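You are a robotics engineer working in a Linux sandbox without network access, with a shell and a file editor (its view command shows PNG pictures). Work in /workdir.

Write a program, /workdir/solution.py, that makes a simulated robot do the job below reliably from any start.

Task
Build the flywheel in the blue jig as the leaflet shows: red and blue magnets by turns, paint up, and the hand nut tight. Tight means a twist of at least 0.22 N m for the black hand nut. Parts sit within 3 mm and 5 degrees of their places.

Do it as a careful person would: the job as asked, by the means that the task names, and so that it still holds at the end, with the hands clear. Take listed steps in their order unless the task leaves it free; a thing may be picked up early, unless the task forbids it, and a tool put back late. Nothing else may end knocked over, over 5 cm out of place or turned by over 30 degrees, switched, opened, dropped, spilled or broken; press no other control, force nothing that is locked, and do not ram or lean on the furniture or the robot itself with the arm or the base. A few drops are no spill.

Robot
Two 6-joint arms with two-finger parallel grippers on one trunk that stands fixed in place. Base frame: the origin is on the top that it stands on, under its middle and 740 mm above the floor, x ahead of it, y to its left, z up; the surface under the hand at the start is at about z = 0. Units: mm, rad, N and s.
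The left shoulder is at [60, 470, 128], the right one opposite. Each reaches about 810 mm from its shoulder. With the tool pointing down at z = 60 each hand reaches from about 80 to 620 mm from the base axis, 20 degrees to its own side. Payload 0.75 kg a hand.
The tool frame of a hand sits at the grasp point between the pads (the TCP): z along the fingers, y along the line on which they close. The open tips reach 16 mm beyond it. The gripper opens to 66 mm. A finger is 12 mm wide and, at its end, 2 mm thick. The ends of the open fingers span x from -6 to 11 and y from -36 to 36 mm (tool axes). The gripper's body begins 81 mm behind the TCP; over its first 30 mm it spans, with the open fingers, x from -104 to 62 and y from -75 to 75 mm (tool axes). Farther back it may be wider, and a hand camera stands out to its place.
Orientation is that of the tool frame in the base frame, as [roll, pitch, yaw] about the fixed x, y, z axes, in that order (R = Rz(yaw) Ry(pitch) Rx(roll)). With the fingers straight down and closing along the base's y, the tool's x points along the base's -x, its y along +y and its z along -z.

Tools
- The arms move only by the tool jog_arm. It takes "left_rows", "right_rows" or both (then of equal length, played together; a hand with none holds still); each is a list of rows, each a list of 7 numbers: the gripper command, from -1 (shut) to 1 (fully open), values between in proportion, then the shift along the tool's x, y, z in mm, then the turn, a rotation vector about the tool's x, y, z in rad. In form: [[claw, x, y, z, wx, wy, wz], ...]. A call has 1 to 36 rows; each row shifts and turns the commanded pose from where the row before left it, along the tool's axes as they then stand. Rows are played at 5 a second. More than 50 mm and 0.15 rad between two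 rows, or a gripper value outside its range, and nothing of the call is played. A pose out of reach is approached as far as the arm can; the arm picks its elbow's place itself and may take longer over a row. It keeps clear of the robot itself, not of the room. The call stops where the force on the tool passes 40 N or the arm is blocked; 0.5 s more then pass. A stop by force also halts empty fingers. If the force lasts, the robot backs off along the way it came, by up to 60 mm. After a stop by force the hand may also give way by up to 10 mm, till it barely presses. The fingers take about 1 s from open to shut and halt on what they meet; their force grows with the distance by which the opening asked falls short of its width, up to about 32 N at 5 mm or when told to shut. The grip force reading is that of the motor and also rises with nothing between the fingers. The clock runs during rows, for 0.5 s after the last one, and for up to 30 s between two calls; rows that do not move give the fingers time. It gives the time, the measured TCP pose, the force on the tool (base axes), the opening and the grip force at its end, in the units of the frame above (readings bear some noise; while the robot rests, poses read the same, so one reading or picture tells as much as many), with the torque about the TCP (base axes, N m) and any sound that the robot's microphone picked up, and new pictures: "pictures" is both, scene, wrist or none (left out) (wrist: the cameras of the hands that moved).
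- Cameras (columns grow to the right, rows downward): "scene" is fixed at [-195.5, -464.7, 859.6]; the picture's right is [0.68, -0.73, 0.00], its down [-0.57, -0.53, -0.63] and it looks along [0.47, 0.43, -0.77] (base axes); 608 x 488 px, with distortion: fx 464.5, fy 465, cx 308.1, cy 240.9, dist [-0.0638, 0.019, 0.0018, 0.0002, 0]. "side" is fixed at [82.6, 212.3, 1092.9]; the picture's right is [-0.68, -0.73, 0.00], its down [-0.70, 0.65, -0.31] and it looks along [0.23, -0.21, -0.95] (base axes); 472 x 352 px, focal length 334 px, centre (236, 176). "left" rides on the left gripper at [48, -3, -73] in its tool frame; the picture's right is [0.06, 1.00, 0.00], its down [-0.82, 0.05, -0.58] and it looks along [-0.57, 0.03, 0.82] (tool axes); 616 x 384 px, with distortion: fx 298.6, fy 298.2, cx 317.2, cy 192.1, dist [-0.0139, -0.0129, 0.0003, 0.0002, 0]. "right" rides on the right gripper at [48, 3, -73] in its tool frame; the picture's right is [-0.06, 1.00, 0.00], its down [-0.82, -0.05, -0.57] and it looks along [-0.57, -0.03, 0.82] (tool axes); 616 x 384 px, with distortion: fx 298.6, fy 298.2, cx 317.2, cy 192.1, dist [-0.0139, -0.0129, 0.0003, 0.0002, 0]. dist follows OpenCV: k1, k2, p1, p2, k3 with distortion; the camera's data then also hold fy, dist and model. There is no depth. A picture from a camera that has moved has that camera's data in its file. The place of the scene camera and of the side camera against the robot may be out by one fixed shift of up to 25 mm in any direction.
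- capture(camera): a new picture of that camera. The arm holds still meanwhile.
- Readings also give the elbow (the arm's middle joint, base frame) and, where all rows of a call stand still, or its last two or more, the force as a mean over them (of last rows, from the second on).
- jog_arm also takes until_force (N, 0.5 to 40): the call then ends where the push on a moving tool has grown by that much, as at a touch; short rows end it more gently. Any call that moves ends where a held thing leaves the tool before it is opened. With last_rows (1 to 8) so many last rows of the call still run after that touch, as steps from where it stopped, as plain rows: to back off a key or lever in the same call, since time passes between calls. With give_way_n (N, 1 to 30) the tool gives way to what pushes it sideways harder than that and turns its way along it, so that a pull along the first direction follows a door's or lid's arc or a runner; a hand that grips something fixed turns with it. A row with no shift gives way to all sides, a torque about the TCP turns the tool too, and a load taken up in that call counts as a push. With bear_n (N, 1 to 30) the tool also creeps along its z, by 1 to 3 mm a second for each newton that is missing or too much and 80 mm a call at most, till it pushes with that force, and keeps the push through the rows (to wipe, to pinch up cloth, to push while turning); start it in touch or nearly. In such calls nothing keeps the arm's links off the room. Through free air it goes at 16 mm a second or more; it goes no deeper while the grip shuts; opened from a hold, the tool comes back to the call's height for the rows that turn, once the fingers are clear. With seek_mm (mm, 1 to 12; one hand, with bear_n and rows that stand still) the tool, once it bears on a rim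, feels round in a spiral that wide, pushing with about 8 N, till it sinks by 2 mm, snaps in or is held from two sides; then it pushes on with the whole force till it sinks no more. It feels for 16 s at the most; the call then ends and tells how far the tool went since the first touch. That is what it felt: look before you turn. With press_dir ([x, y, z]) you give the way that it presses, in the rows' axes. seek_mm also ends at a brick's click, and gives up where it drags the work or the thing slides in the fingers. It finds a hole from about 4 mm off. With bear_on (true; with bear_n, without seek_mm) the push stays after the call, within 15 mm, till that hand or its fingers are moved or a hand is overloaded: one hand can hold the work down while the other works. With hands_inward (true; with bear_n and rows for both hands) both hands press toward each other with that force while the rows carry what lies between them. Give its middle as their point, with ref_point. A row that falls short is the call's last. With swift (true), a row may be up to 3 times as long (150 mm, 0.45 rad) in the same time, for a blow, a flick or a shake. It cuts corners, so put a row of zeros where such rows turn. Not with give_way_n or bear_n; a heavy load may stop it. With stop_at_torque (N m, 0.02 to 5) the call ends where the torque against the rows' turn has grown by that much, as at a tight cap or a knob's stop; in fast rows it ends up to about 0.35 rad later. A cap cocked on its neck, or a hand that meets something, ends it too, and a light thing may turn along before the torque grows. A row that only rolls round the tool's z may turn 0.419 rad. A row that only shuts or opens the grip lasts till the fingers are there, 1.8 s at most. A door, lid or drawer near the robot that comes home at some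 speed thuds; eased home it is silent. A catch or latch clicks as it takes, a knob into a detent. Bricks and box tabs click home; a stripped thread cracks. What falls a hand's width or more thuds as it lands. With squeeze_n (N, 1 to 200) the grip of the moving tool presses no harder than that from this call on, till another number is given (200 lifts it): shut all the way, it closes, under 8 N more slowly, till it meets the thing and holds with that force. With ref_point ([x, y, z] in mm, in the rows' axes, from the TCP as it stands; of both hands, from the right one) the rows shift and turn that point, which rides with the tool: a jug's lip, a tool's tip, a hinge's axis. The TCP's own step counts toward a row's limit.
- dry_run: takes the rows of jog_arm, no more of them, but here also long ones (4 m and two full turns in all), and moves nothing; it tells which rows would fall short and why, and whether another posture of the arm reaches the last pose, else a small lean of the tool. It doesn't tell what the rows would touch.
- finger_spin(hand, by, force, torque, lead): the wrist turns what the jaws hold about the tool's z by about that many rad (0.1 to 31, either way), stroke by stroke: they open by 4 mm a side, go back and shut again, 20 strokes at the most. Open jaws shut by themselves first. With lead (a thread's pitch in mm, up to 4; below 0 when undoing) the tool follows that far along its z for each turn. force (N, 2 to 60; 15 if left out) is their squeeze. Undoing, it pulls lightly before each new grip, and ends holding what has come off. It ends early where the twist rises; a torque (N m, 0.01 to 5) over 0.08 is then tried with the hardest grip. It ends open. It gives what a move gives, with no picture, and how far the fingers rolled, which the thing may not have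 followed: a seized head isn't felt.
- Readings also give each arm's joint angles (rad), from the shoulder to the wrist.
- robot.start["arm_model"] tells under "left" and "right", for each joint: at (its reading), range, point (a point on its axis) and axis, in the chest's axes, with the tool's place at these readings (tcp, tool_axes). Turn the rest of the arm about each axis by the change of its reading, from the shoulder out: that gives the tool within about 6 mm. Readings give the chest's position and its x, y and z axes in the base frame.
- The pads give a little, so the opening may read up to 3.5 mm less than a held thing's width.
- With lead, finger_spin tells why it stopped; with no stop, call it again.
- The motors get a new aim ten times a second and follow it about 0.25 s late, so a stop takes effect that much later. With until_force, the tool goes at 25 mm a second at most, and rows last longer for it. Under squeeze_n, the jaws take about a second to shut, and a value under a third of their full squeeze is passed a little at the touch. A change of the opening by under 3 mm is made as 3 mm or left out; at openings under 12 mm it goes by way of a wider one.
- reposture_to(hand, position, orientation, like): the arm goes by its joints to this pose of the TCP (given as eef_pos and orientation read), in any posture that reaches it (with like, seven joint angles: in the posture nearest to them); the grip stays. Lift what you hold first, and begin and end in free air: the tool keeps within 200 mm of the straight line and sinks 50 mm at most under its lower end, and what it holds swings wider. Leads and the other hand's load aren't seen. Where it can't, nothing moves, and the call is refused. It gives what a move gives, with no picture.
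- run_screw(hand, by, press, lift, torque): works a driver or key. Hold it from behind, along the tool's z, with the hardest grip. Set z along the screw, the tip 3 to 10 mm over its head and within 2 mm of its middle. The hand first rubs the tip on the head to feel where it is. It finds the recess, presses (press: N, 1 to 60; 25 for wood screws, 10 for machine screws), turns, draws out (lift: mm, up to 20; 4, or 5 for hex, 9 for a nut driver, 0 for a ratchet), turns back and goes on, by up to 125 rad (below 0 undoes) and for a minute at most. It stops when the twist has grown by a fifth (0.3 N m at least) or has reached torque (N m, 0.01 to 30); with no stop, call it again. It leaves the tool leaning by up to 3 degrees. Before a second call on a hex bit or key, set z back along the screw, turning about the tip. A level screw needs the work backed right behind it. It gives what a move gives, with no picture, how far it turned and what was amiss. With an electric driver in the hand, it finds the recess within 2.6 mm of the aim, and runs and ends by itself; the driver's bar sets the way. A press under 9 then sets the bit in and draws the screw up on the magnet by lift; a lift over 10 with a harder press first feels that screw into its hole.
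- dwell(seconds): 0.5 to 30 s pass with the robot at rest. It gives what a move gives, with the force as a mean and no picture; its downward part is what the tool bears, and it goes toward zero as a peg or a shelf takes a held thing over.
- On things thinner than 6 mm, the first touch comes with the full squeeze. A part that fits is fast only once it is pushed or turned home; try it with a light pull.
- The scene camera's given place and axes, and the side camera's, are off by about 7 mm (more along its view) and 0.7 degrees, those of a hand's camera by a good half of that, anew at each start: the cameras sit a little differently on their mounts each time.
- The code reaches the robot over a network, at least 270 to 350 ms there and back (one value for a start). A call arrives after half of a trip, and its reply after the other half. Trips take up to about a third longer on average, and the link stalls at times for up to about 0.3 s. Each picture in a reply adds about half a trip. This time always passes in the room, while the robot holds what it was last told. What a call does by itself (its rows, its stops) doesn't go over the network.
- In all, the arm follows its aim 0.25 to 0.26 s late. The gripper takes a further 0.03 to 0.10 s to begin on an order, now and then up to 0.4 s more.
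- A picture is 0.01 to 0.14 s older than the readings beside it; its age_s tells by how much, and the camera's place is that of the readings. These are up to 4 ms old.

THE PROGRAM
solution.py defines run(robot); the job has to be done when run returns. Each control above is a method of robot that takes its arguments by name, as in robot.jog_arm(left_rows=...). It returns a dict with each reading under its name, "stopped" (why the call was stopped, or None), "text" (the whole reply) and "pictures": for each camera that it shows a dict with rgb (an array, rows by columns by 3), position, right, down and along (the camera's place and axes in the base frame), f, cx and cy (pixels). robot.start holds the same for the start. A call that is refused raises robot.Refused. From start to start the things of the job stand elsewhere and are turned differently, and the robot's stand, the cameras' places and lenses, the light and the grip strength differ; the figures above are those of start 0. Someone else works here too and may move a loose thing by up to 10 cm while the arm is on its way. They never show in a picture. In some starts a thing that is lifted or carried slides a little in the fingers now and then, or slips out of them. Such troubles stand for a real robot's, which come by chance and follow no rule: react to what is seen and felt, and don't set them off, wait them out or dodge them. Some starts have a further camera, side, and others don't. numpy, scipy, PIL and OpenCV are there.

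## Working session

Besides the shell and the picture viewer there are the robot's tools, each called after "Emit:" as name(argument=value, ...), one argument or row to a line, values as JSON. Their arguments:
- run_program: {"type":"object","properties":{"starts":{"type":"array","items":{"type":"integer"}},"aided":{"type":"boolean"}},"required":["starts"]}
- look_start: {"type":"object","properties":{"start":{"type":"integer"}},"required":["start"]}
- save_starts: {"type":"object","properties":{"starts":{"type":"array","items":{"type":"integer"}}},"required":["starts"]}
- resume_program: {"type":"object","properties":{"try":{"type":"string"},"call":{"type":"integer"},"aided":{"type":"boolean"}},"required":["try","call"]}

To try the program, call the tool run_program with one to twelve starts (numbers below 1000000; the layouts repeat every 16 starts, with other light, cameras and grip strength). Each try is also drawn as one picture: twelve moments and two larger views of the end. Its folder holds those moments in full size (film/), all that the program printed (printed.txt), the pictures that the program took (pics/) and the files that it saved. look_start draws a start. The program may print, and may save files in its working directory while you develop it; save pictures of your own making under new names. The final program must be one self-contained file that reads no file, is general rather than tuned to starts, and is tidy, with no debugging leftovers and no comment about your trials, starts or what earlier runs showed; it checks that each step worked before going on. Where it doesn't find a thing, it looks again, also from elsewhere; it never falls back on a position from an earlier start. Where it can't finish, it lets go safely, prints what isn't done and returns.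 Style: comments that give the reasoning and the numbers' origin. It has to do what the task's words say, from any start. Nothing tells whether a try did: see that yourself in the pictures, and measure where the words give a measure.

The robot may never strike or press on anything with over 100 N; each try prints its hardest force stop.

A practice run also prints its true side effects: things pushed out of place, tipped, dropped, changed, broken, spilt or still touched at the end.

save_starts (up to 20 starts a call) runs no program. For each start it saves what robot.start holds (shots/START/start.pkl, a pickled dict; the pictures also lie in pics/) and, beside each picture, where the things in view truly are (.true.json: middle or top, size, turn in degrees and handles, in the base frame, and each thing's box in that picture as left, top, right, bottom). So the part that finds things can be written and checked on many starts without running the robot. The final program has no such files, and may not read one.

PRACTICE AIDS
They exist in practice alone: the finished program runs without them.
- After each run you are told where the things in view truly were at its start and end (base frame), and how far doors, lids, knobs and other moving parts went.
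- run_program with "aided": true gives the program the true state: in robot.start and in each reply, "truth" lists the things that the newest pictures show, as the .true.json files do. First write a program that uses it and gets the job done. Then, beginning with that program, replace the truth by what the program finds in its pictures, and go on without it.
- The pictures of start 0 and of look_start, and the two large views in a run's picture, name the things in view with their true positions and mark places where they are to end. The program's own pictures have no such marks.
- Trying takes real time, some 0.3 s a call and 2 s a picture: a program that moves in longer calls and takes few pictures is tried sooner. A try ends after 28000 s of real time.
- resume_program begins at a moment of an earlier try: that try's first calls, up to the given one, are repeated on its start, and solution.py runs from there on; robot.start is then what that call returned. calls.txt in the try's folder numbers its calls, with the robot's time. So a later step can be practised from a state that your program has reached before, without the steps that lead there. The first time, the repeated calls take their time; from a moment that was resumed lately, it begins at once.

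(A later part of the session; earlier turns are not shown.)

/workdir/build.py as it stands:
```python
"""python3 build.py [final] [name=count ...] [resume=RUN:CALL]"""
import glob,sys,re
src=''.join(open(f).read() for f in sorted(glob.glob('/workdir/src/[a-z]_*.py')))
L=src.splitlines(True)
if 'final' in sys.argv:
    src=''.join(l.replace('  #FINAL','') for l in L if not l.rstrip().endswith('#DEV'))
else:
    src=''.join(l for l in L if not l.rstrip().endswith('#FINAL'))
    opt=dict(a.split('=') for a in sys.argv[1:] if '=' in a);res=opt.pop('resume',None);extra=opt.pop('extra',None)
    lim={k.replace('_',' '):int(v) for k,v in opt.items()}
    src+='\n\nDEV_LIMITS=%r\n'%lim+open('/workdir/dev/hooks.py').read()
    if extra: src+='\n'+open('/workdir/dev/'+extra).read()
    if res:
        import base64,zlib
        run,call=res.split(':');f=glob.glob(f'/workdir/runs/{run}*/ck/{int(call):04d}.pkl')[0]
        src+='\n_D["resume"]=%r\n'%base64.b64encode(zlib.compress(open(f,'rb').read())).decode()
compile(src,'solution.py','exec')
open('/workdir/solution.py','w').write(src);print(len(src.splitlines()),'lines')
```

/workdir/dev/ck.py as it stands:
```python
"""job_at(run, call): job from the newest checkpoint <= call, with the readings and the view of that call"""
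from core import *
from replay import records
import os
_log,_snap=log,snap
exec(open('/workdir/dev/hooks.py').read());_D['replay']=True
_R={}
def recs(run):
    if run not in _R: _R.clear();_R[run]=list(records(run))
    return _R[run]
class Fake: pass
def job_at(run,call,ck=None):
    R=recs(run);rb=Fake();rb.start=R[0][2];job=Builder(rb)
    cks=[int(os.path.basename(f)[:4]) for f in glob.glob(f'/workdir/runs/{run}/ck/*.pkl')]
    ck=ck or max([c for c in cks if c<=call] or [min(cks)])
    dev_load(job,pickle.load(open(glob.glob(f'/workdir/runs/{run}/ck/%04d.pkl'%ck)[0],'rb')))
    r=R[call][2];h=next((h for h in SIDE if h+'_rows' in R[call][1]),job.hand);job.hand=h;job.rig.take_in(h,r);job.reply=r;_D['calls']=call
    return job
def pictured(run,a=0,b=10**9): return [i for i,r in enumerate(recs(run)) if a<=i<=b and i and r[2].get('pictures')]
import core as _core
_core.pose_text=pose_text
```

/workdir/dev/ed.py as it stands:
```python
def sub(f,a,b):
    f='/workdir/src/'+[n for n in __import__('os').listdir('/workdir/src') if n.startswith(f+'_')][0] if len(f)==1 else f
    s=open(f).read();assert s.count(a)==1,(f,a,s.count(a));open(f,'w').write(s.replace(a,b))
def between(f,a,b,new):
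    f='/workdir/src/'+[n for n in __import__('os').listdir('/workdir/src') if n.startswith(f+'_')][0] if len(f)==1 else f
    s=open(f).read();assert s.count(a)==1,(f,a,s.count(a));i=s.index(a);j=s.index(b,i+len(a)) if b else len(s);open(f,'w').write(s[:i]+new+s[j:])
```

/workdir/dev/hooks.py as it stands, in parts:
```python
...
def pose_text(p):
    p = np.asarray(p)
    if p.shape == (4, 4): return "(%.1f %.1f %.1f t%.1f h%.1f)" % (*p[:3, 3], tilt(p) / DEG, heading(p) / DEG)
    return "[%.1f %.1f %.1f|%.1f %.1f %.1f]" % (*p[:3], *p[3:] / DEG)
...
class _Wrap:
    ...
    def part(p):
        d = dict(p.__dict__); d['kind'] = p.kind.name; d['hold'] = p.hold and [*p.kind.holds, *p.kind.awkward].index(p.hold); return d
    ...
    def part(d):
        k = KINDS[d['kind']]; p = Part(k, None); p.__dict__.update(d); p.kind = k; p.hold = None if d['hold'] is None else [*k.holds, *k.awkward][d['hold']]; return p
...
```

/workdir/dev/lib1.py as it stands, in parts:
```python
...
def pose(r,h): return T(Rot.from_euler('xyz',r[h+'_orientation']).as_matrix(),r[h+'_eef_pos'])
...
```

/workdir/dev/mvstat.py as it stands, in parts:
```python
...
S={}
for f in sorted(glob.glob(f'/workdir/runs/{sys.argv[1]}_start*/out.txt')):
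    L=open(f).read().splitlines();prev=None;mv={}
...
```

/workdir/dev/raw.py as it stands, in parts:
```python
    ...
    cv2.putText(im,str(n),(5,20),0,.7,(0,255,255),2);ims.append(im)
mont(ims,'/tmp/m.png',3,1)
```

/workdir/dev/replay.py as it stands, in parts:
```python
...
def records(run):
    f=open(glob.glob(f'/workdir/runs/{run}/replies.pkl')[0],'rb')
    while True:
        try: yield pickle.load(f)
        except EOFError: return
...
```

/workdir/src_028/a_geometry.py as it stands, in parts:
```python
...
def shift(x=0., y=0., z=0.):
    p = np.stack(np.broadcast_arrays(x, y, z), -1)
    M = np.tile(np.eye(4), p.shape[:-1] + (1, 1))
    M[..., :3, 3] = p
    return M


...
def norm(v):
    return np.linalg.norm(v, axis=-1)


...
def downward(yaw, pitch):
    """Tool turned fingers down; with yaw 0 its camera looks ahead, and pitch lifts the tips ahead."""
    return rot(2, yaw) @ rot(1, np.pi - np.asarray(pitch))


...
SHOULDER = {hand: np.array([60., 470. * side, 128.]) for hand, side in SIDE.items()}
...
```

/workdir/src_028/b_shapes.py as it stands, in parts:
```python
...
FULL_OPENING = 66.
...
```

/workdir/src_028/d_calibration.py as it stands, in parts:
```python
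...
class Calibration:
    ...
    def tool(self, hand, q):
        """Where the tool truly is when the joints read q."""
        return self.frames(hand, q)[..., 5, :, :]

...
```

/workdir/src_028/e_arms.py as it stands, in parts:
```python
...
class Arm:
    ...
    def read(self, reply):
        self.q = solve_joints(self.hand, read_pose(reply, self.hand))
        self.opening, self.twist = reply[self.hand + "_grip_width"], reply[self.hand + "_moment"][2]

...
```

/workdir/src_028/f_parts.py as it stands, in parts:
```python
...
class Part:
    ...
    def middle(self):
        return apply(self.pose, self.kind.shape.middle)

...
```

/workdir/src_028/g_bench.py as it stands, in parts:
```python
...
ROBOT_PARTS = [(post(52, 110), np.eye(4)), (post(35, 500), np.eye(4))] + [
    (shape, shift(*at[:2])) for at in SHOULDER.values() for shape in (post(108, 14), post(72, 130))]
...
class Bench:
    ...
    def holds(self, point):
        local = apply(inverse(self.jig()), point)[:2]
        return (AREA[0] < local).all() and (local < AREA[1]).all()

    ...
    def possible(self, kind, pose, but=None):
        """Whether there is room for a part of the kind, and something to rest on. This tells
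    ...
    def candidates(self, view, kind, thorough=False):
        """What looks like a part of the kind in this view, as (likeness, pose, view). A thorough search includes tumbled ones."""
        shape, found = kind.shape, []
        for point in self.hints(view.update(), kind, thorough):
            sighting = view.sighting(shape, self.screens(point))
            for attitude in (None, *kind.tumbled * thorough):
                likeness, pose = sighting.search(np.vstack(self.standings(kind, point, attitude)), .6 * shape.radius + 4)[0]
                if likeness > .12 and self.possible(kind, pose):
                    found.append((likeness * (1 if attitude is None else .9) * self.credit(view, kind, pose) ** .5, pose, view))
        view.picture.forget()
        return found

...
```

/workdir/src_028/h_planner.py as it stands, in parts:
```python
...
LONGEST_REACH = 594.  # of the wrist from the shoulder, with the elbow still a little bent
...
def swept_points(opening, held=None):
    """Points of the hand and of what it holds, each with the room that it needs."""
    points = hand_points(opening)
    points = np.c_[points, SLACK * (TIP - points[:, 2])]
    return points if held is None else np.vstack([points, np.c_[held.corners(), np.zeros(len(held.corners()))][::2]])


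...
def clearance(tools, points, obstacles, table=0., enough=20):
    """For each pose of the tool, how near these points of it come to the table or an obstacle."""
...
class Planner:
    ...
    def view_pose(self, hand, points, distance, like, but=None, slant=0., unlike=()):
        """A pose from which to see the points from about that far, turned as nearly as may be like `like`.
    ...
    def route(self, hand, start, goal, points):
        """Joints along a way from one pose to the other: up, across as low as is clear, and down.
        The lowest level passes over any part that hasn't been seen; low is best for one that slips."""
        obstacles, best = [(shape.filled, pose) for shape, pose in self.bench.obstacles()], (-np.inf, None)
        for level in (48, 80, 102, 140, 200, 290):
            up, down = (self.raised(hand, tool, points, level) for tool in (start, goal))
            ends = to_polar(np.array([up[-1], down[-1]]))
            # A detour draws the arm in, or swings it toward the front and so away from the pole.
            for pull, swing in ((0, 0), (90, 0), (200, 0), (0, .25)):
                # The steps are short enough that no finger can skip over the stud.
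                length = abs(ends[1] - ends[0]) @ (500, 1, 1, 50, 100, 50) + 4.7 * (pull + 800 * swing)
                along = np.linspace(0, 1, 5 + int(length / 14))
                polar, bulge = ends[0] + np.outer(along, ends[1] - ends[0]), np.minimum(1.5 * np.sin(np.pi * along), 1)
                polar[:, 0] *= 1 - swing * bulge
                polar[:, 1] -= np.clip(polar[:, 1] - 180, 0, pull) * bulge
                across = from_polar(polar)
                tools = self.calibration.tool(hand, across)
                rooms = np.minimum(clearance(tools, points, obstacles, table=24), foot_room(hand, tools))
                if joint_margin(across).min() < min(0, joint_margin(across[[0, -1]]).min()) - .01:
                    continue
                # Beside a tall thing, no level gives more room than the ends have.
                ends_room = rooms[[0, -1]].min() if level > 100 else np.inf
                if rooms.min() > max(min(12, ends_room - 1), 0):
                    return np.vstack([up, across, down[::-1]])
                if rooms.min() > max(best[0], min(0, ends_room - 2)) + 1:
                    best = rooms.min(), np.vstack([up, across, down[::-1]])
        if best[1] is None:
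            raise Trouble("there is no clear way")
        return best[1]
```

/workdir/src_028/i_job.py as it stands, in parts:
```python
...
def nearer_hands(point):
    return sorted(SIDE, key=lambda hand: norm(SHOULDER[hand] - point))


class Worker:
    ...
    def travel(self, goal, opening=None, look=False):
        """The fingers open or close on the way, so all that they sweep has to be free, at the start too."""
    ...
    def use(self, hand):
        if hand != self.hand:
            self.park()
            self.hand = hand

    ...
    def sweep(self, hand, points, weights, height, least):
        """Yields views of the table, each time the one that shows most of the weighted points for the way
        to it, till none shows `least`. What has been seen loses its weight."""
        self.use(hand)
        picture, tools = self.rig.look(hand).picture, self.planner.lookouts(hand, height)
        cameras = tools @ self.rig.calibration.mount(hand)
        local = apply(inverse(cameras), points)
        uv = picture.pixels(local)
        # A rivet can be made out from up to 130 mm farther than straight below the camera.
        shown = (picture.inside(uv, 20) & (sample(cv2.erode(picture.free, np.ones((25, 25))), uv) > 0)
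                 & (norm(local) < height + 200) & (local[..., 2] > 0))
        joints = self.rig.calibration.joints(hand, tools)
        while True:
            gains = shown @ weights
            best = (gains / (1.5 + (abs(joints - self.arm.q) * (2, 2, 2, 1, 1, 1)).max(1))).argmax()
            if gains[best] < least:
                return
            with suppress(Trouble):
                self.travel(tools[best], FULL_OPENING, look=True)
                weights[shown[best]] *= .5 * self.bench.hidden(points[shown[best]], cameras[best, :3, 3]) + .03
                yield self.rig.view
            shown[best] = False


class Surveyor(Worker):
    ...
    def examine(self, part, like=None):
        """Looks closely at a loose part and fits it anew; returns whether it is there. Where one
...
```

View /workdir/runs/029_start217/film.png

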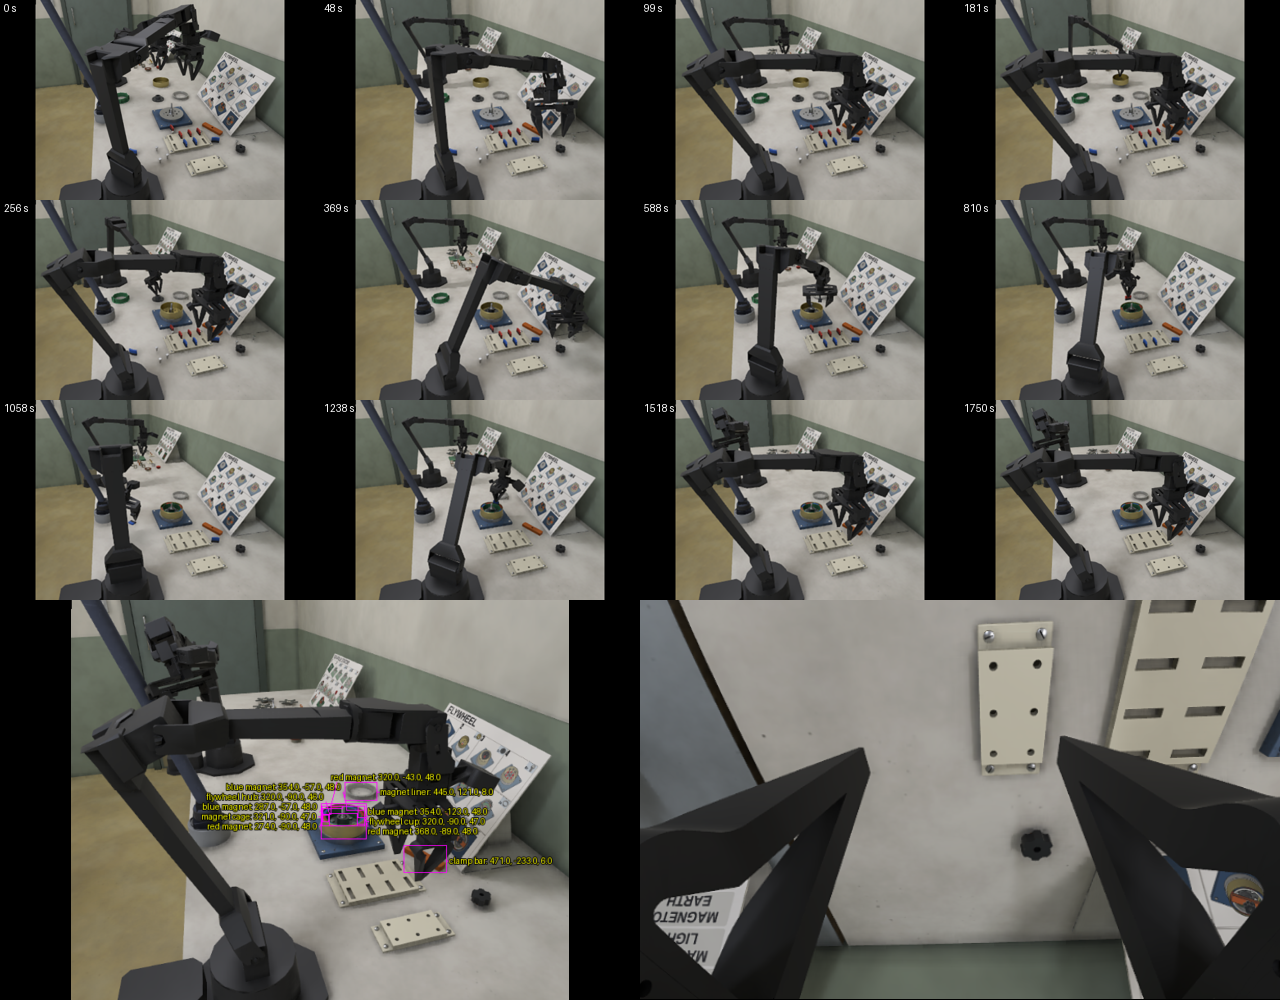

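```bash
cd /workdir/dev && export OMP_NUM_THREADS=1 && python3 - <<'E'
from ed import *
sub('h','''                if rooms.min() > max(best[0], min(0, ends_room - 2)) + 1:
                    best = rooms.min(), np.vstack([up, across, down[::-1]])
''','''                # Failing that, the roomiest way wins. A hand that has ended up too near takes the shortest way out.
                out = (rooms > 0).argmax() if level > 100 else 0
                room = rooms[out:].min() + rooms[:out].sum()
                if rooms[out:].min() > np.clip(ends_room - 1, -6, 1) and room > best[0] + 1:
                    best = room, np.vstack([up, across, down[::-1]])
''')
sub('i','''        while True:
            gains = shown @ weights
''','''        for _ in range(40):
            gains = shown @ weights
''')
sub('i','''            with suppress(Trouble):
                self.travel(tools[best], FULL_OPENING, look=True)
''','''            with suppress(Trouble):
                self.use(hand)
                self.travel(tools[best], FULL_OPENING, look=True)
''')
sub('i','''            with suppress(Trouble):
                if self.examine(part):
                    self.bench.loose.append(part)
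''','''            with suppress(Trouble):
                if norm(part.middle() - SHOULDER[self.hand]) > LONGEST_REACH:
                    self.use(nearer_hands(part.middle())[0])
                if self.examine(part):
                    self.bench.loose.append(part)
''')
sub('g','''                if likeness > .12 and self.possible(kind, pose):''','''                if likeness > .12 and self.holds(pose[:3, 3]) and self.possible(kind, pose):''')
E
cd .. && python3 build.py time=2600 && cd dev && cat > stuck2.py <<'E'
from ck import *
run='029_start217';R=recs(run)
job=job_at(run,378);pts=swept_points(66)
goal=shift(*SHOULDER['left'][:2]) @ shift(240, 0, 200) @ downward(0, 0)
for g in [goal,job.planner.view_pose('left',np.array([[445,121,8.]]),170,job.tool())]:
    path=job.planner.route('left',job.tool(),g,pts)
    T=job.rig.calibration.tool('left',path)
    print(len(path))
    for t,c in list(zip(T,clearance(T,pts,[ROBOT_PARTS[1]],table=-100)))[3:24:2]: print('  ',pose_text(t),round(c))
job=job_at(run,376)
try:
    g=job.planner.view_pose('left',np.array([[-49.8,-219.6,8.]]),172,job.tool());print(pose_text(g))
    path=job.planner.route('left',job.tool(),g,pts);T=job.rig.calibration.tool('left',path);print(clearance(T,pts,[ROBOT_PARTS[1]],table=-100).round())
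except Trouble as e: print(e)
job=job_at(run,369);print([(pose_text(p.pose),p.likeness) for p in job.bench.doubtful['liner']])
E
python3 stuck2.py; cd ..; for r in runs/029_start*; do echo "== $r"; for k in "magnet liner" "clamp bar" "black hand nut"; do grep "truth $k" $r/out.txt | tail -1 | cut -c1-110; done; grep "turned" $r/out.txt | tail -1; done
```

```text
2938 lines
168
   (13.2 -34.2 307.2 t155.7 h-38.6) -28
   (13.2 -34.2 309.7 t155.7 h-38.6) -28
   (37.8 -32.8 309.5 t156.0 h-35.3) -36
   (61.9 -30.1 309.2 t156.3 h-31.9) -35
   (85.2 -26.3 309.0 t156.6 h-28.6) -34
   (107.8 -21.4 308.8 t156.9 h-25.4) -23
   (129.6 -15.5 308.6 t157.2 h-22.2) -14
   (150.5 -8.8 308.4 t157.5 h-19.1) -3
   (170.5 -1.2 308.1 t157.8 h-16.0) 7
   (189.5 7.0 307.9 t158.1 h-13.0) 21
   (207.6 15.9 307.7 t158.4 h-10.1) 36
132
   (13.2 -34.2 307.2 t155.7 h-38.6) -28
   (13.2 -34.2 309.7 t155.7 h-38.6) -28
   (38.7 -35.5 309.3 t156.0 h-36.1) -35
   (63.8 -35.5 309.0 t156.3 h-33.6) -40
   (88.3 -34.3 308.6 t156.6 h-31.2) -28
   (112.3 -31.9 308.3 t156.9 h-28.9) -28
   (135.5 -28.4 308.0 t157.2 h-26.8) -17
   (157.9 -24.0 307.6 t157.4 h-24.7) -5
   (179.5 -18.7 307.3 t157.7 h-22.7) 9
   (200.2 -12.7 307.0 t158.0 h-20.9) 26
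   (219.9 -6.0 306.8 t158.2 h-19.1) 44
(-80.7 -165.4 74.9 t150.0 h-60.0)
there is no clear way
[('(456.1 113.8 -0.0 t0.0 h0.0)', np.float64(0.5203285005260267)), ('(379.5 289.1 -0.0 t0.0 h0.0)', np.float64(0.43088667704451467))]
== runs/029_start208
397 1178    turned 0.10 twist 0.56
== runs/029_start209
432 1365    turned 2.22 twist 0.59
== runs/029_start210
402 1245    turned 2.18 twist 0.59
== runs/029_start211
437 1249    turned 0.17 twist 0.56
== runs/029_start212
421 1277    turned 0.13 twist 0.57
== runs/029_start213
457 1307    turned 0.12 twist 0.61
== runs/029_start214
437 1335    turned 0.07 twist 0.58
== runs/029_start215
467 1421    turned 0.16 twist 0.62
== runs/029_start216
458 1387    turned 0.15 twist 0.60
== runs/029_start217
== runs/029_start218
410 1265    turned 2.18 twist 0.57
== runs/029_start219
398 1194    turned 2.37 twist 0.58
```

```bash
cd /workdir && ls runs/029_start208 runs/029_start208/film | head -40; grep -h "check seated" runs/029_start2*/out.txt | wc -l; for r in runs/029_start*; do echo "$r $(grep 'check seated' $r/out.txt | tail -3 | awk '{print $5}' | tr '\n' ' ') $(grep -c pressed $r/out.txt) $(grep 'check seated' $r/out.txt | tail -1 | cut -c1-150)"; done
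```

```text
runs/029_start208:
calls.txt
ck
film
film.png
out.txt
pics
printed.txt
replies.pkl
snaps
solution.py

runs/029_start208/film:
00_0s.png
01_48s.png
02_81s.png
03_123s.png
04_193s.png
05_276s.png
06_360s.png
07_508s.png
08_634s.png
09_869s.png
10_1022s.png
11_1193s.png
248
runs/029_start208 0.68 0.70 0.31  2 400 1185    check seated 0.31 = 0.37 0.84, 1.00 [0.8 -0.9 -0.3|-0.2 0.6 -111.7] proud 0.32 = 0.37 0.87 [0.9 -0.9 0.0|-0.4 1.4 -111.6]
runs/029_start209 0.59 0.68 0.31  0 435 1372    check seated 0.31 = 0.42 0.72, 1.00 [-0.2 -0.7 -0.4|0.1 0.2 -106.9] proud 0.31 = 0.42 0.72 [-0.3 -1.0 -0.1|-0.1 0.5 -106.8]
runs/029_start210 0.68 0.62 0.34  3 405 1251    check seated 0.34 = 0.50 0.68, 1.00 [-0.4 -1.1 -0.5|0.2 0.2 -114.8] proud 0.30 = 0.49 0.62 [-0.5 -1.5 0.1|0.5 0.5 -114.7]
runs/029_start211 0.65 0.72 0.33  0 441 1257    check seated 0.33 = 0.39 0.85, 1.00 [0.5 -0.4 0.0|-0.0 0.1 -110.7] proud 0.33 = 0.39 0.85 [1.0 -0.3 0.6|0.3 0.1 -110.6]
runs/029_start212 0.68 0.54 0.26  0 424 1285    check seated 0.26 = 0.35 0.73, 1.00 [0.9 -0.7 -0.3|0.4 0.2 64.1] proud 0.26 = 0.35 0.75 [0.9 -1.0 0.3|1.0 0.9 64.4]
runs/029_start213 0.61 0.74 0.34  0 460 1314    check seated 0.34 = 0.38 0.88, 1.00 [0.5 -0.9 -0.3|-0.1 0.4 -113.6] proud 0.34 = 0.38 0.89 [0.6 -0.9 -0.0|-0.2 0.9 -113.5]
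runs/029_start214 0.67 0.60 0.24  7 440 1341    check seated 0.24 = 0.36 0.67, 1.00 [0.7 -0.5 -0.3|-0.2 0.2 -119.2] proud 0.24 = 0.37 0.65 [1.1 -0.5 1.1|-1.3 1.1 -119.2]
runs/029_start215 0.64 0.70 0.36  2 470 1427    check seated 0.36 = 0.59 0.61, 1.00 [-0.7 -0.7 -0.7|0.2 0.1 -113.4] proud 0.34 = 0.58 0.59 [-0.7 -1.3 0.2|1.0 -0.6 -113.3]
runs/029_start216 0.66 0.68 0.25  0 461 1394    check seated 0.25 = 0.35 0.72, 1.00 [0.6 -0.8 -0.5|-0.2 0.5 -116.3] proud 0.26 = 0.36 0.73 [0.5 -1.0 0.1|-0.9 1.4 -116.0]
runs/029_start217 0.48 0.46 0.31  2 369 1248    check seated 0.31 = 0.60 0.52, 1.00 [-0.0 0.1 0.5|0.1 -0.0 -0.7] proud 0.34 = 0.59 0.58 [-1.6 1.8 3.2|0.7 -0.0 -0.7]
runs/029_start218 0.68 0.57 0.29  2 413 1272    check seated 0.29 = 0.42 0.68, 1.00 [-0.5 -0.9 -0.4|0.2 0.2 -108.9] proud 0.29 = 0.42 0.68 [-0.6 -1.3 0.0|0.2 0.3 -108.7]
runs/029_start219 0.68 0.65 0.31  3 401 1201    check seated 0.31 = 0.47 0.66, 1.00 [-0.5 -0.8 -0.4|0.1 0.1 -117.1] proud 0.27 = 0.47 0.58 [-0.5 -1.6 0.9|1.6 -0.3 -117.6]
```

```bash
cd /workdir && cat > dev/ends.py <<'E'
"""ends.py RUN: the program's last wrist picture of each start, as a sheet"""
import sys,glob,cv2,numpy as np
tiles=[]
for r in sorted(glob.glob(f'/workdir/runs/{sys.argv[1]}_start*')):
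    f=sorted(p for p in glob.glob(r+'/pics/*.png'))[-1];im=cv2.imread(f);h,w=im.shape[:2]
    im=cv2.resize(im[:int(h*.85),w//2-170:w//2+170],(400,384));cv2.putText(im,r[-3:],(5,20),0,.7,(0,255,255),2);tiles.append(im)
while len(tiles)%4: tiles.append(np.zeros_like(tiles[0]))
cv2.imwrite('/tmp/m.png',np.vstack([np.hstack(tiles[i:i+4]) for i in range(0,len(tiles),4)]))
E
python3 dev/ends.py 029; ls runs/029_start208/pics | tail -4
```

```text
372_right.json
372_right.png
451_right.json
451_right.png
```

View /tmp/m.png

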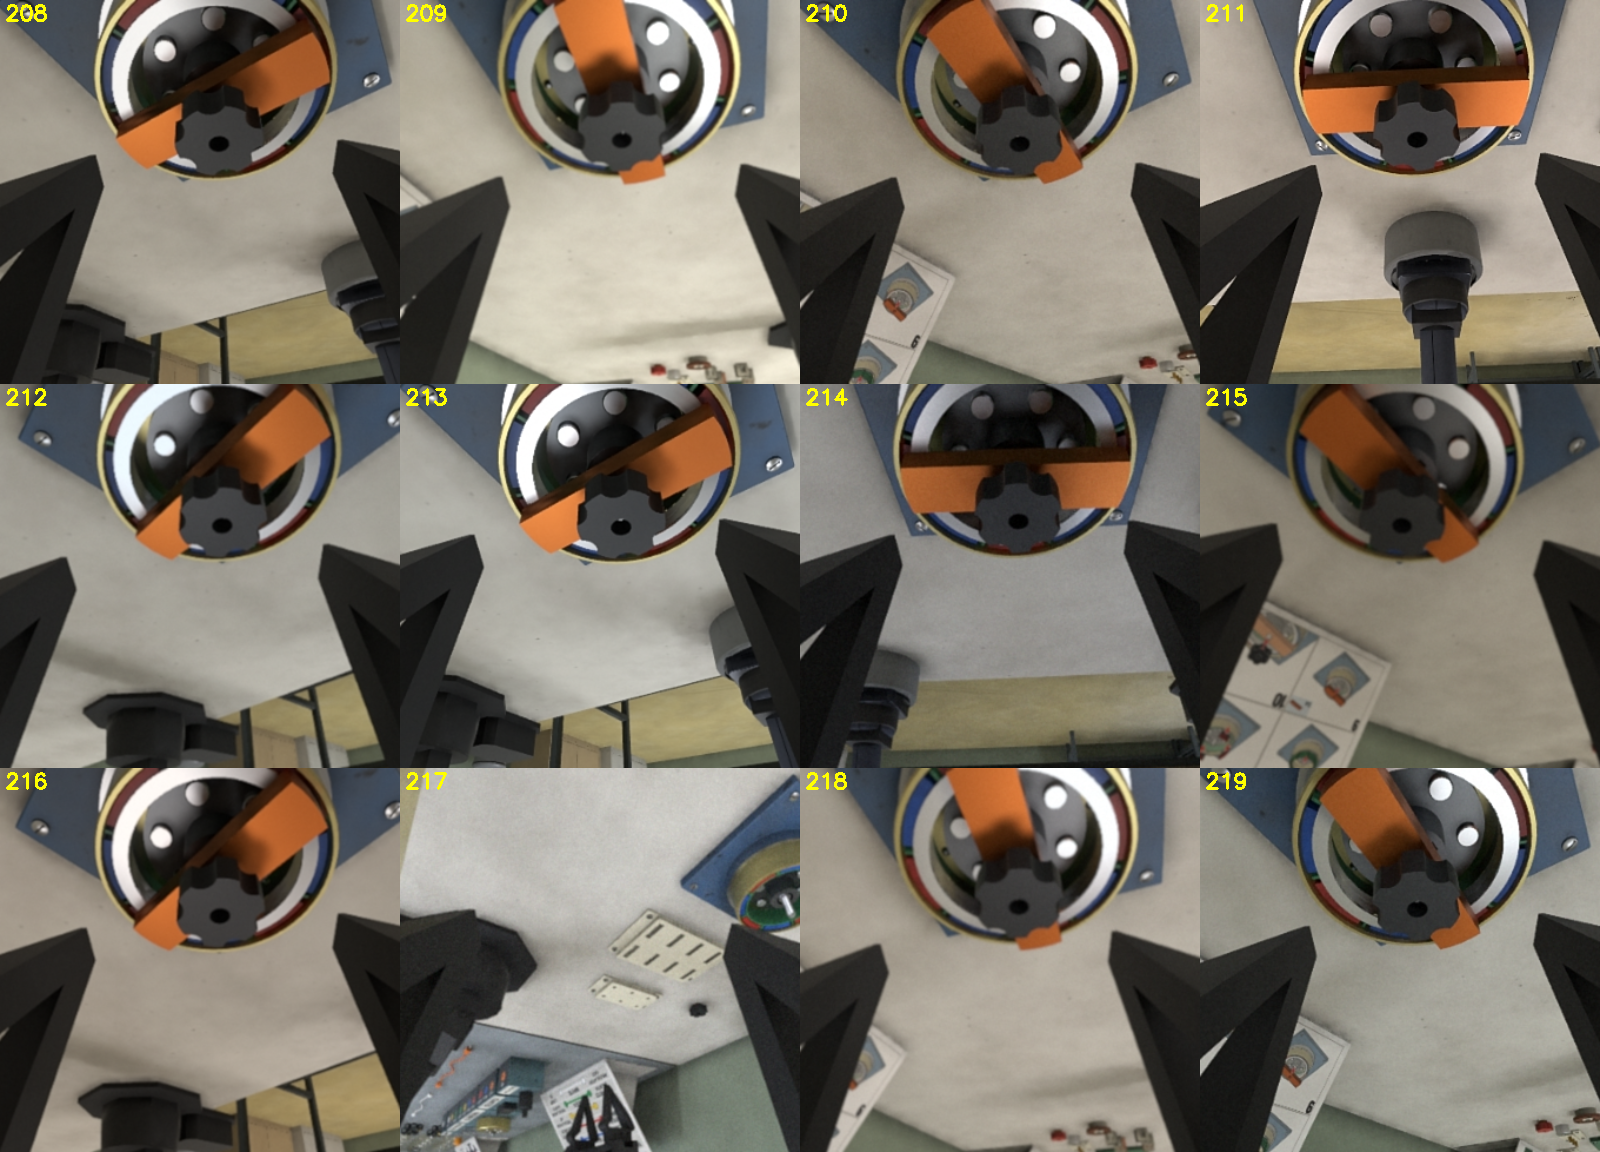

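```bash
cd /workdir && cat dev/rel.py | head -30; for s in 208 214 216 213; do echo "== $s"; grep -E "truth (magnet cage|flywheel cup|clamp bar)|PART|stroke 0|turned .* twist 0.[5-9]" runs/029_start$s/out.txt | awk '/PART cage/{f=1} f' | awk '{ if ($3=="PART") printf "\n%s %s %s: ",$1,$4,$5; else if ($3=="~") printf "[%s %s %s%s y%s] ",$1,$6,$7,$8,$11; else printf "(%s %s) ",$1,$3}'; echo; done
```

```text
"""for each rivet/magnet release: believed depth against the truth"""
import glob,re,sys
import numpy as np
for name,seat in (('rivet',33),('magnet',48)):
  rows=[]
  for f in sorted(glob.glob('/workdir/runs/02[2-5]*/out.txt')):
    L=open(f).read().splitlines();kind='';z={}
    for i,l in enumerate(L):
        w=l.split()
        if not w or not w[0].isdigit(): continue
        c=int(w[0]);m=re.search(r'PART (\w+(?: magnet)?)',l)
        if m: kind=m.group(1)
        if name not in kind: continue
        m=re.search(r'truth (.*?) \[(.*?)\] yaw (\S+) tilt (\S+)',l)
        if m and name in m.group(1) and float(m.group(2).split(',')[2])>seat+1: z[c]=(float(m.group(2).split(',')[2])-seat,float(m.group(4)))
        m=re.search(r'sink to (\S+)',l)
        if m and c in z:
            d=next(x for x in L[i:] if ' depth ' in x);d=float(d.split()[3])
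            rows.append((f.split('/')[-2],c,float(m.group(1)),d,*z[c]))
  e=np.array([r[4]-r[3] for r in rows]);print(name,len(rows),'true-believed: mean %.1f sd %.1f'%(e.mean(),e.std()),'targets',np.percentile([r[2] for r in rows],[5,25,50,75,95]))
  for r in rows:
    if r[3]<r[2]+3.5 and (r[4]-r[3]>3 or r[4]>(12.5 if name=='rivet' else 21)): print('  ',r)
== 208

142 cage 0.63: [149 cage [338.0,350.0, y-63.0] [150 cage [321.0,8.0, y-90.0] [151 cage [321.0,10.0, y-90.0] [152 cage [321.0,10.0, y-90.0] [153 cage [321.0,10.0, y-90.0] [154 cage [321.0,10.0, y-90.0] [155 cage [321.0,10.0, y-91.0] 
157 red magnet: 
173 red magnet: [183 cage [321.0,11.0, y-90.0] [184 cage [320.0,11.0, y-90.0] 
186 red magnet: 
201 red magnet: [212 cage [320.0,10.0, y-90.0] 
216 blue magnet: 
230 blue magnet: 
244 blue magnet: 
265 blue magnet: 
280 liner 0.74: 
294 bar 0.71: 
307 nut 0.54: (324 stroke) (397 turned) 
== 214

146 cage 0.56: [152 cage [258.0,181.0, y26.0] [153 cage [259.0,182.0, y26.0] [154 cage [323.0,-189.0, y42.0] [155 cage [323.0,-188.0, y42.0] [156 cage [321.0,-189.0, y44.0] [157 cage [320.0,-185.0, y42.0] [158 cage [321.0,-189.0, y44.0] [159 cage [321.0,-187.0, y43.0] [160 cage [324.0,-186.0, y42.0] [161 cage [322.0,-188.0, y42.0] [162 cage [321.0,-189.0, y43.0] [163 cage [320.0,-189.0, y45.0] [164 cage [320.0,-189.0, y44.0] [165 cage [320.0,-190.0, y44.0] 
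167 red magnet: 
182 red magnet: 
202 red magnet: 
216 red magnet: 
226 red magnet: 
237 red magnet: 
253 blue magnet: [264 cage [319.0,-190.0, y45.0] 
266 blue magnet: [275 cage [320.0,-189.0, y44.0] 
285 blue magnet: 
299 blue magnet: 
320 liner 0.72: 
334 bar 0.55: 
348 nut 0.42: (365 stroke) (427 turned) (437 turned) 
== 216

151 cage 0.59: [157 cage [267.0,343.0, y-179.0] [158 cage [266.0,344.0, y-179.0] [159 cage [322.0,8.0, y180.0] [160 cage [321.0,10.0, y179.0] [161 cage [320.0,10.0, y180.0] [162 cage [320.0,11.0, y-180.0] [163 cage [320.0,11.0, y180.0] [164 cage [320.0,10.0, y180.0] 
166 red magnet: 
181 red magnet: 
204 red magnet: 
213 red magnet: 
226 red magnet: [239 cage [320.0,11.0, y180.0] 
243 red magnet: 
259 red magnet: 
275 blue magnet: 
291 blue magnet: 
307 blue magnet: 
322 blue magnet: 
336 liner 0.78: [348 cage [321.0,11.0, y179.0] 
350 bar 0.66: 
365 nut 0.46: (383 stroke) (445 turned) (458 turned) 
== 213

175 cage 0.53: [182 cage [273.0,416.0, y-23.0] [183 cage [269.0,416.0, y-23.0] [184 cage [272.0,9.0, y-39.0] [185 cage [270.0,9.0, y-41.0] [186 cage [270.0,10.0, y-41.0] [187 cage [271.0,10.0, y-40.0] [188 cage [270.0,10.0, y-40.0] [189 cage [270.0,9.0, y-41.0] 
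191 red magnet: [202 cage [270.0,10.0, y-44.0] 
206 red magnet: 
220 red magnet: 
234 red magnet: 
245 red magnet: 
262 blue magnet: 
277 blue magnet: 
291 blue magnet: 
305 blue magnet: 
324 liner 0.70: 
337 liner 1.58: 
352 bar 0.70: 
367 nut 0.50: (383 stroke) (445 turned) (457 turned) 
```

```bash
cd /workdir/dev && export OMP_NUM_THREADS=1 && cat > turned.py <<'E'
import sys,glob,numpy as np
from replay import records
for run in sys.argv[1:]:
    R=list(records(run));last=None;print('==',run)
    for n,r in enumerate(R):
        T=r[2].get('truth') if isinstance(r[2],dict) else None
        if not T: continue
        if n==0: print(str(T[0])[:400])
        g=lambda k:[t for t in T if k in t['name'] and t['middle'][2]>40]
        cup=g('cup');cage=g('cage');mag=[m for m in g(' magnet') if 46<m['middle'][2]<50]
        if not cup or not cage or not mag: continue
        w=lambda a,p:(a+p/2)%p-p/2
        key=next(k for k in cup[0] if 'turn' in k or 'yaw' in k)
        s=(w(cup[0][key],90),w(cage[0][key],45),round(float(np.mean([w(m[key],45) for m in mag])),1),len(mag),[w(b[key],90) for b in g('clamp bar')])
        if s!=last: print(n,s,end='; ')
        last=s
    print()
E
python3 turned.py 029_start208 029_start214 029_start216 029_start212 2>&1 | cut -c1-3000
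```

```text
== 029_start208
{'name': 'flywheel cup', 'centre': [128.0, 111.0, 17.0], 'size': [111.0, 111.0, 34.0], 'yaw': -151.0, 'tilt': 0, 'foot_top_z': [0.0, 34.0]}
Traceback (most recent call last):
  File "/workdir/dev/turned.py", line 10, in <module>
    cup=g('cup');cage=g('cage');mag=[m for m in g(' magnet') if 46<m['middle'][2]<50]
  File "/workdir/dev/turned.py", line 9, in <lambda>
    g=lambda k:[t for t in T if k in t['name'] and t['middle'][2]>40]
                                                   ~^^^^^^^^^^
KeyError: 'middle'
```

```bash
cd /workdir/dev && export OMP_NUM_THREADS=1 && sed -i "s/\['middle'\]/['centre']/g; s/if 'turn' in k or 'yaw' in k/if k=='yaw'/; s/if k in t\['name'\] and/if k in t['name'] and 'centre' in t and/" turned.py && python3 turned.py 029_start208 029_start214 029_start216 029_start212 2>&1 | cut -c1-3000
```

```text
== 029_start208
{'name': 'flywheel cup', 'centre': [128.0, 111.0, 17.0], 'size': [111.0, 111.0, 34.0], 'yaw': -151.0, 'tilt': 0, 'foot_top_z': [0.0, 34.0]}
171 (0.0, -1.0, -1.0, 1, []); 182 (0.0, 0.0, -1.0, 1, []); 184 (0.0, 0.0, 0.0, 2, []); 199 (0.0, 0.0, 0.0, 3, []); 214 (0.0, 0.0, 0.0, 4, []); 242 (0.0, 0.0, -0.6, 5, []); 254 (0.0, 0.0, 0.0, 5, []); 255 (0.0, -1.0, -1.6, 5, []); 257 (0.0, -1.0, -1.8, 6, []); 278 (0.0, -2.0, -1.9, 7, []); 292 (0.0, -1.0, -1.9, 7, []); 356 (0.0, -2.0, -1.9, 7, []); 357 (0.0, -1.0, -1.9, 7, []); 358 (0.0, -2.0, -1.9, 7, []); 365 (0.0, -2.0, -2.0, 7, []); 379 (-1.0, -2.0, -2.0, 7, []); 383 (-1.0, -2.0, -2.1, 7, []); 
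== 029_start214
{'name': 'flywheel cup', 'centre': [208.0, 8.0, 17.0], 'size': [111.0, 111.0, 34.0], 'yaw': -18.0, 'tilt': 0, 'foot_top_z': [0.0, 34.0]}
180 (0.0, 1.0, 2.0, 1, []); 192 (0.0, 1.0, 1.0, 1, []); 194 (0.0, 1.0, 0.5, 2, []); 213 (0.0, 0.0, 0.0, 2, []); 214 (0.0, 0.0, -0.3, 3, []); 251 (0.0, 0.0, -0.2, 4, []); 262 (0.0, 0.0, -0.5, 4, []); 263 (0.0, 0.0, -1.0, 4, []); 264 (0.0, 0.0, -1.2, 5, []); 274 (0.0, -1.0, -1.2, 5, []); 275 (0.0, -1.0, -2.2, 5, []); 286 (0.0, -1.0, -2.2, 6, []); 292 (0.0, -1.0, -2.2, 5, []); 297 (0.0, -1.0, -2.0, 6, []); 300 (0.0, -1.0, -2.0, 7, []); 306 (0.0, -1.0, -2.0, 6, []); 309 (0.0, -1.0, -1.5, 6, []); 311 (0.0, -1.0, -1.7, 7, []); 321 (0.0, -1.0, -1.8, 8, []); 327 (0.0, -1.0, -1.7, 7, []); 335 (0.0, -1.0, -1.8, 8, []); 342 (0.0, -1.0, -1.7, 7, []); 349 (0.0, -1.0, -1.8, 8, []); 362 (0.0, -1.0, -1.7, 7, []); 364 (0.0, -1.0, -1.8, 8, []); 404 (0.0, -1.0, -1.9, 8, []); 414 (0.0, -1.0, -2.0, 8, []); 420 (0.0, -1.0, -2.1, 8, []); 422 (0.0, -1.0, -2.2, 8, []); 423 (0.0, -1.0, -2.4, 8, []); 
== 029_start216
{'name': 'flywheel cup', 'centre': [212.0, 193.0, 17.0], 'size': [111.0, 111.0, 34.0], 'yaw': -153.0, 'tilt': 0, 'foot_top_z': [0.0, 34.0]}
179 (0.0, -1.0, -1.0, 1, []); 239 (0.0, 0.0, 0.0, 1, []); 241 (0.0, 0.0, -1.0, 2, []); 255 (0.0, -1.0, -2.0, 2, []); 257 (0.0, -1.0, -1.7, 3, []); 273 (0.0, -1.0, -1.2, 4, []); 286 (0.0, -1.0, -1.0, 4, []); 288 (0.0, 0.0, -0.8, 4, []); 289 (0.0, 0.0, -0.8, 5, []); 303 (0.0, 0.0, -0.6, 5, []); 318 (0.0, 0.0, -1.2, 5, []); 319 (0.0, -1.0, -1.4, 5, []); 320 (0.0, -1.0, -1.2, 6, []); 334 (0.0, -1.0, -1.0, 7, []); 348 (0.0, -1.0, -0.9, 7, []); 422 (0.0, -1.0, -1.0, 7, []); 423 (0.0, -1.0, -1.1, 7, []); 427 (0.0, -1.0, -1.3, 7, []); 441 (0.0, -1.0, -1.4, 7, []); 458 (0.0, -1.0, -1.6, 7, []); 
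== 029_start212
{'name': 'flywheel cup', 'centre': [191.0, 214.0, 17.0], 'size': [111.0, 111.0, 34.0], 'yaw': 150.0, 'tilt': 0, 'foot_top_z': [0.0, 34.0]}
183 (0.0, 0.0, -1.0, 1, []); 194 (0.0, -1.0, -2.0, 1, []); 196 (0.0, -1.0, -1.0, 2, []); 210 (0.0, -1.0, -1.0, 3, []); 222 (0.0, 0.0, -0.3, 3, []); 223 (0.0, 0.0, 0.0, 3, []); 224 (0.0, 0.0, 0.0, 4, []); 236 (0.0, 1.0, 0.5, 4, []); 238 (0.0, 1.0, 0.4, 5, []); 251 (0.0, 0.0, -0.2, 5, []); 253 (0.0, 0.0, -0.3, 6, []); 266 (0.0, 0.0, -0.5, 6, []); 268 (0.0, 0.0, -0.6, 7, []); 398 (0.0, 0.0, -0.7, 7, []); 399 (0.0, 0.0, -0.9, 7, []); 408 (0.0, 0.0, -1.0, 7, []); 409 (0.0, 0.0, -1.1, 7, []); 416 (0.0, 0.0, -1.0, 7, []); 417 (0.0, 0.0, -1.1, 7, []); 
```

```bash
cd /workdir/dev && export OMP_NUM_THREADS=1; cat > final_err.py <<'E'
import sys,glob,re,pickle,numpy as np
from replay import records
rows=[]
for r in sorted(glob.glob('/workdir/runs/02[2359]_start*')):
    run=r.split('/')[-1]
    if 'flywheel is built' not in open(r+'/printed.txt').read(): continue
    try: R=list(records(run))
    except Exception as e: print(run,e);continue
    seen={};cup=None;cage=None;bar=None
    for n,x in enumerate(R):
        for t in (x[2].get('truth') or []) if isinstance(x[2],dict) else []:
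            if 'centre' not in t: continue
            c=np.array(t['centre'])
            if t['name']=='flywheel cup' and 46<c[2]<48: cup=c;jig=np.round(c[:2]/10)*10;cy=t['yaw']
            if t['name']=='magnet cage' and 46<c[2]<48: cage=t
            if t['name']=='clamp bar' and 66<c[2]<69: bar=t
            if t['name'].endswith(' magnet') and 46<c[2]<50 and cup is not None:
                d=c[:2]-jig;a=np.degrees(np.arctan2(d[1],d[0]));k=int(round(a/45))%8;seen[k]=(d,t['yaw'])
    w=lambda a,p:(a+p/2)%p-p/2
    A=np.array([w(np.degrees(np.arctan2(d[1],d[0])),45) for d,_ in seen.values()]);rad=np.array([np.hypot(*d) for d,_ in seen.values()])
    D=np.array([np.linalg.norm(d-47.3*np.array([np.cos(k*np.pi/4),np.sin(k*np.pi/4)])) for k,(d,_) in seen.items()])
    Y=np.array([w(y,45) for _,y in seen.values()])
    print(run,len(A),'mean angle %.1f'%A.mean(),'r %.1f'%rad.mean(),'max dist %.1f'%D.max(),'max yaw %.0f'%Y[abs(Y).argmax()],'cage %.0f'%w(cage['yaw'],45),'cup %.0f'%w(cy,90),'bar',bar and w(bar['yaw'],90))
    rows.append((A.mean(),D.max()))
rows=np.array(rows);print(rows.mean(0),rows.std(0),(rows[:,1]>3).mean())
E
python3 final_err.py
```

```text
022_start112 7 mean angle -0.2 r 47.1 max dist 1.0 max yaw -3 cage 0 cup 0 bar None
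022_start113 7 mean angle -0.5 r 47.0 max dist 1.5 max yaw -3 cage 0 cup 0 bar None
022_start115 7 mean angle 0.6 r 47.2 max dist 1.5 max yaw 2 cage 1 cup 0 bar None
022_start116 8 mean angle -0.4 r 47.1 max dist 1.0 max yaw -3 cage 0 cup 0 bar None
022_start117 8 mean angle -0.8 r 47.0 max dist 2.0 max yaw -2 cage -1 cup 0 bar None
022_start119 8 mean angle -2.2 r 47.1 max dist 2.9 max yaw -4 cage -2 cup 0 bar None
022_start121 7 mean angle -1.3 r 47.1 max dist 2.1 max yaw -4 cage -1 cup 0 bar None
022_start126 7 mean angle 0.8 r 47.1 max dist 1.5 max yaw 2 cage 1 cup 0 bar None
023_start129 7 mean angle -0.4 r 47.4 max dist 1.5 max yaw -2 cage 0 cup 0 bar None
023_start132 7 mean angle -0.9 r 46.8 max dist 2.4 max yaw -2 cage -1 cup 0 bar None
023_start133 7 mean angle -1.2 r 47.0 max dist 2.1 max yaw -3 cage -1 cup 0 bar None
023_start134 7 mean angle 0.1 r 47.2 max dist 1.6 max yaw -2 cage 1 cup 0 bar None
023_start138 7 mean angle -1.4 r 47.2 max dist 2.1 max yaw -2 cage -1 cup 0 bar None
023_start139 7 mean angle -0.5 r 47.2 max dist 2.1 max yaw -2 cage 0 cup 0 bar None
023_start140 7 mean angle -1.2 r 47.1 max dist 2.1 max yaw -4 cage -1 cup 0 bar None
023_start141 7 mean angle 1.0 r 47.3 max dist 2.0 max yaw 3 cage 1 cup 0 bar None
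023_start142 7 mean angle -1.2 r 46.8 max dist 2.4 max yaw -3 cage -1 cup 0 bar None
023_start143 7 mean angle -1.2 r 46.9 max dist 2.0 max yaw -2 cage -1 cup 0 bar None
025_start192 8 mean angle 1.2 r 47.0 max dist 1.6 max yaw 3 cage 2 cup 0 bar None
025_start193 7 mean angle -0.5 r 47.6 max dist 2.1 max yaw -1 cage 0 cup 0 bar None
025_start197 7 mean angle 0.7 r 47.2 max dist 2.1 max yaw 2 cage 1 cup 0 bar None
025_start198 7 mean angle -0.2 r 47.4 max dist 1.2 max yaw -2 cage 0 cup 0 bar None
025_start199 7 mean angle -0.7 r 47.2 max dist 1.6 max yaw -2 cage 0 cup 1 bar None
025_start201 8 mean angle -1.0 r 47.3 max dist 1.5 max yaw -2 cage -1 cup 0 bar None
025_start205 7 mean angle -0.8 r 46.9 max dist 1.6 max yaw -2 cage -1 cup 0 bar None
025_start206 7 mean angle -0.7 r 47.2 max dist 1.6 max yaw -2 cage -1 cup 0 bar None
029_start208 7 mean angle -2.3 r 47.0 max dist 3.5 max yaw -4 cage -2 cup -1 bar None
029_start209 7 mean angle -0.6 r 47.2 max dist 1.6 max yaw -1 cage 0 cup 0 bar None
029_start210 8 mean angle 0.2 r 47.3 max dist 1.6 max yaw 3 cage 0 cup 0 bar None
029_start211 8 mean angle -0.8 r 47.1 max dist 1.5 max yaw -2 cage -1 cup 0 bar None
029_start212 7 mean angle -0.6 r 47.1 max dist 1.6 max yaw -2 cage 0 cup 0 bar None
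029_start213 7 mean angle -1.1 r 47.2 max dist 2.1 max yaw -3 cage 0 cup 0 bar None
029_start214 8 mean angle -1.5 r 47.1 max dist 2.1 max yaw -3 cage -1 cup 0 bar None
029_start215 8 mean angle 0.3 r 47.0 max dist 1.3 max yaw -2 cage 0 cup 1 bar None
029_start216 7 mean angle -1.1 r 47.3 max dist 2.1 max yaw -3 cage -1 cup 0 bar None
029_start218 7 mean angle -0.2 r 47.1 max dist 1.5 max yaw -2 cage 0 cup 0 bar None
029_start219 7 mean angle -0.1 r 47.3 max dist 1.2 max yaw -2 cage 0 cup 0 bar None
[-0.56077918  1.84413648] [0.79211164 0.48892718] 0.02702702702702703
```

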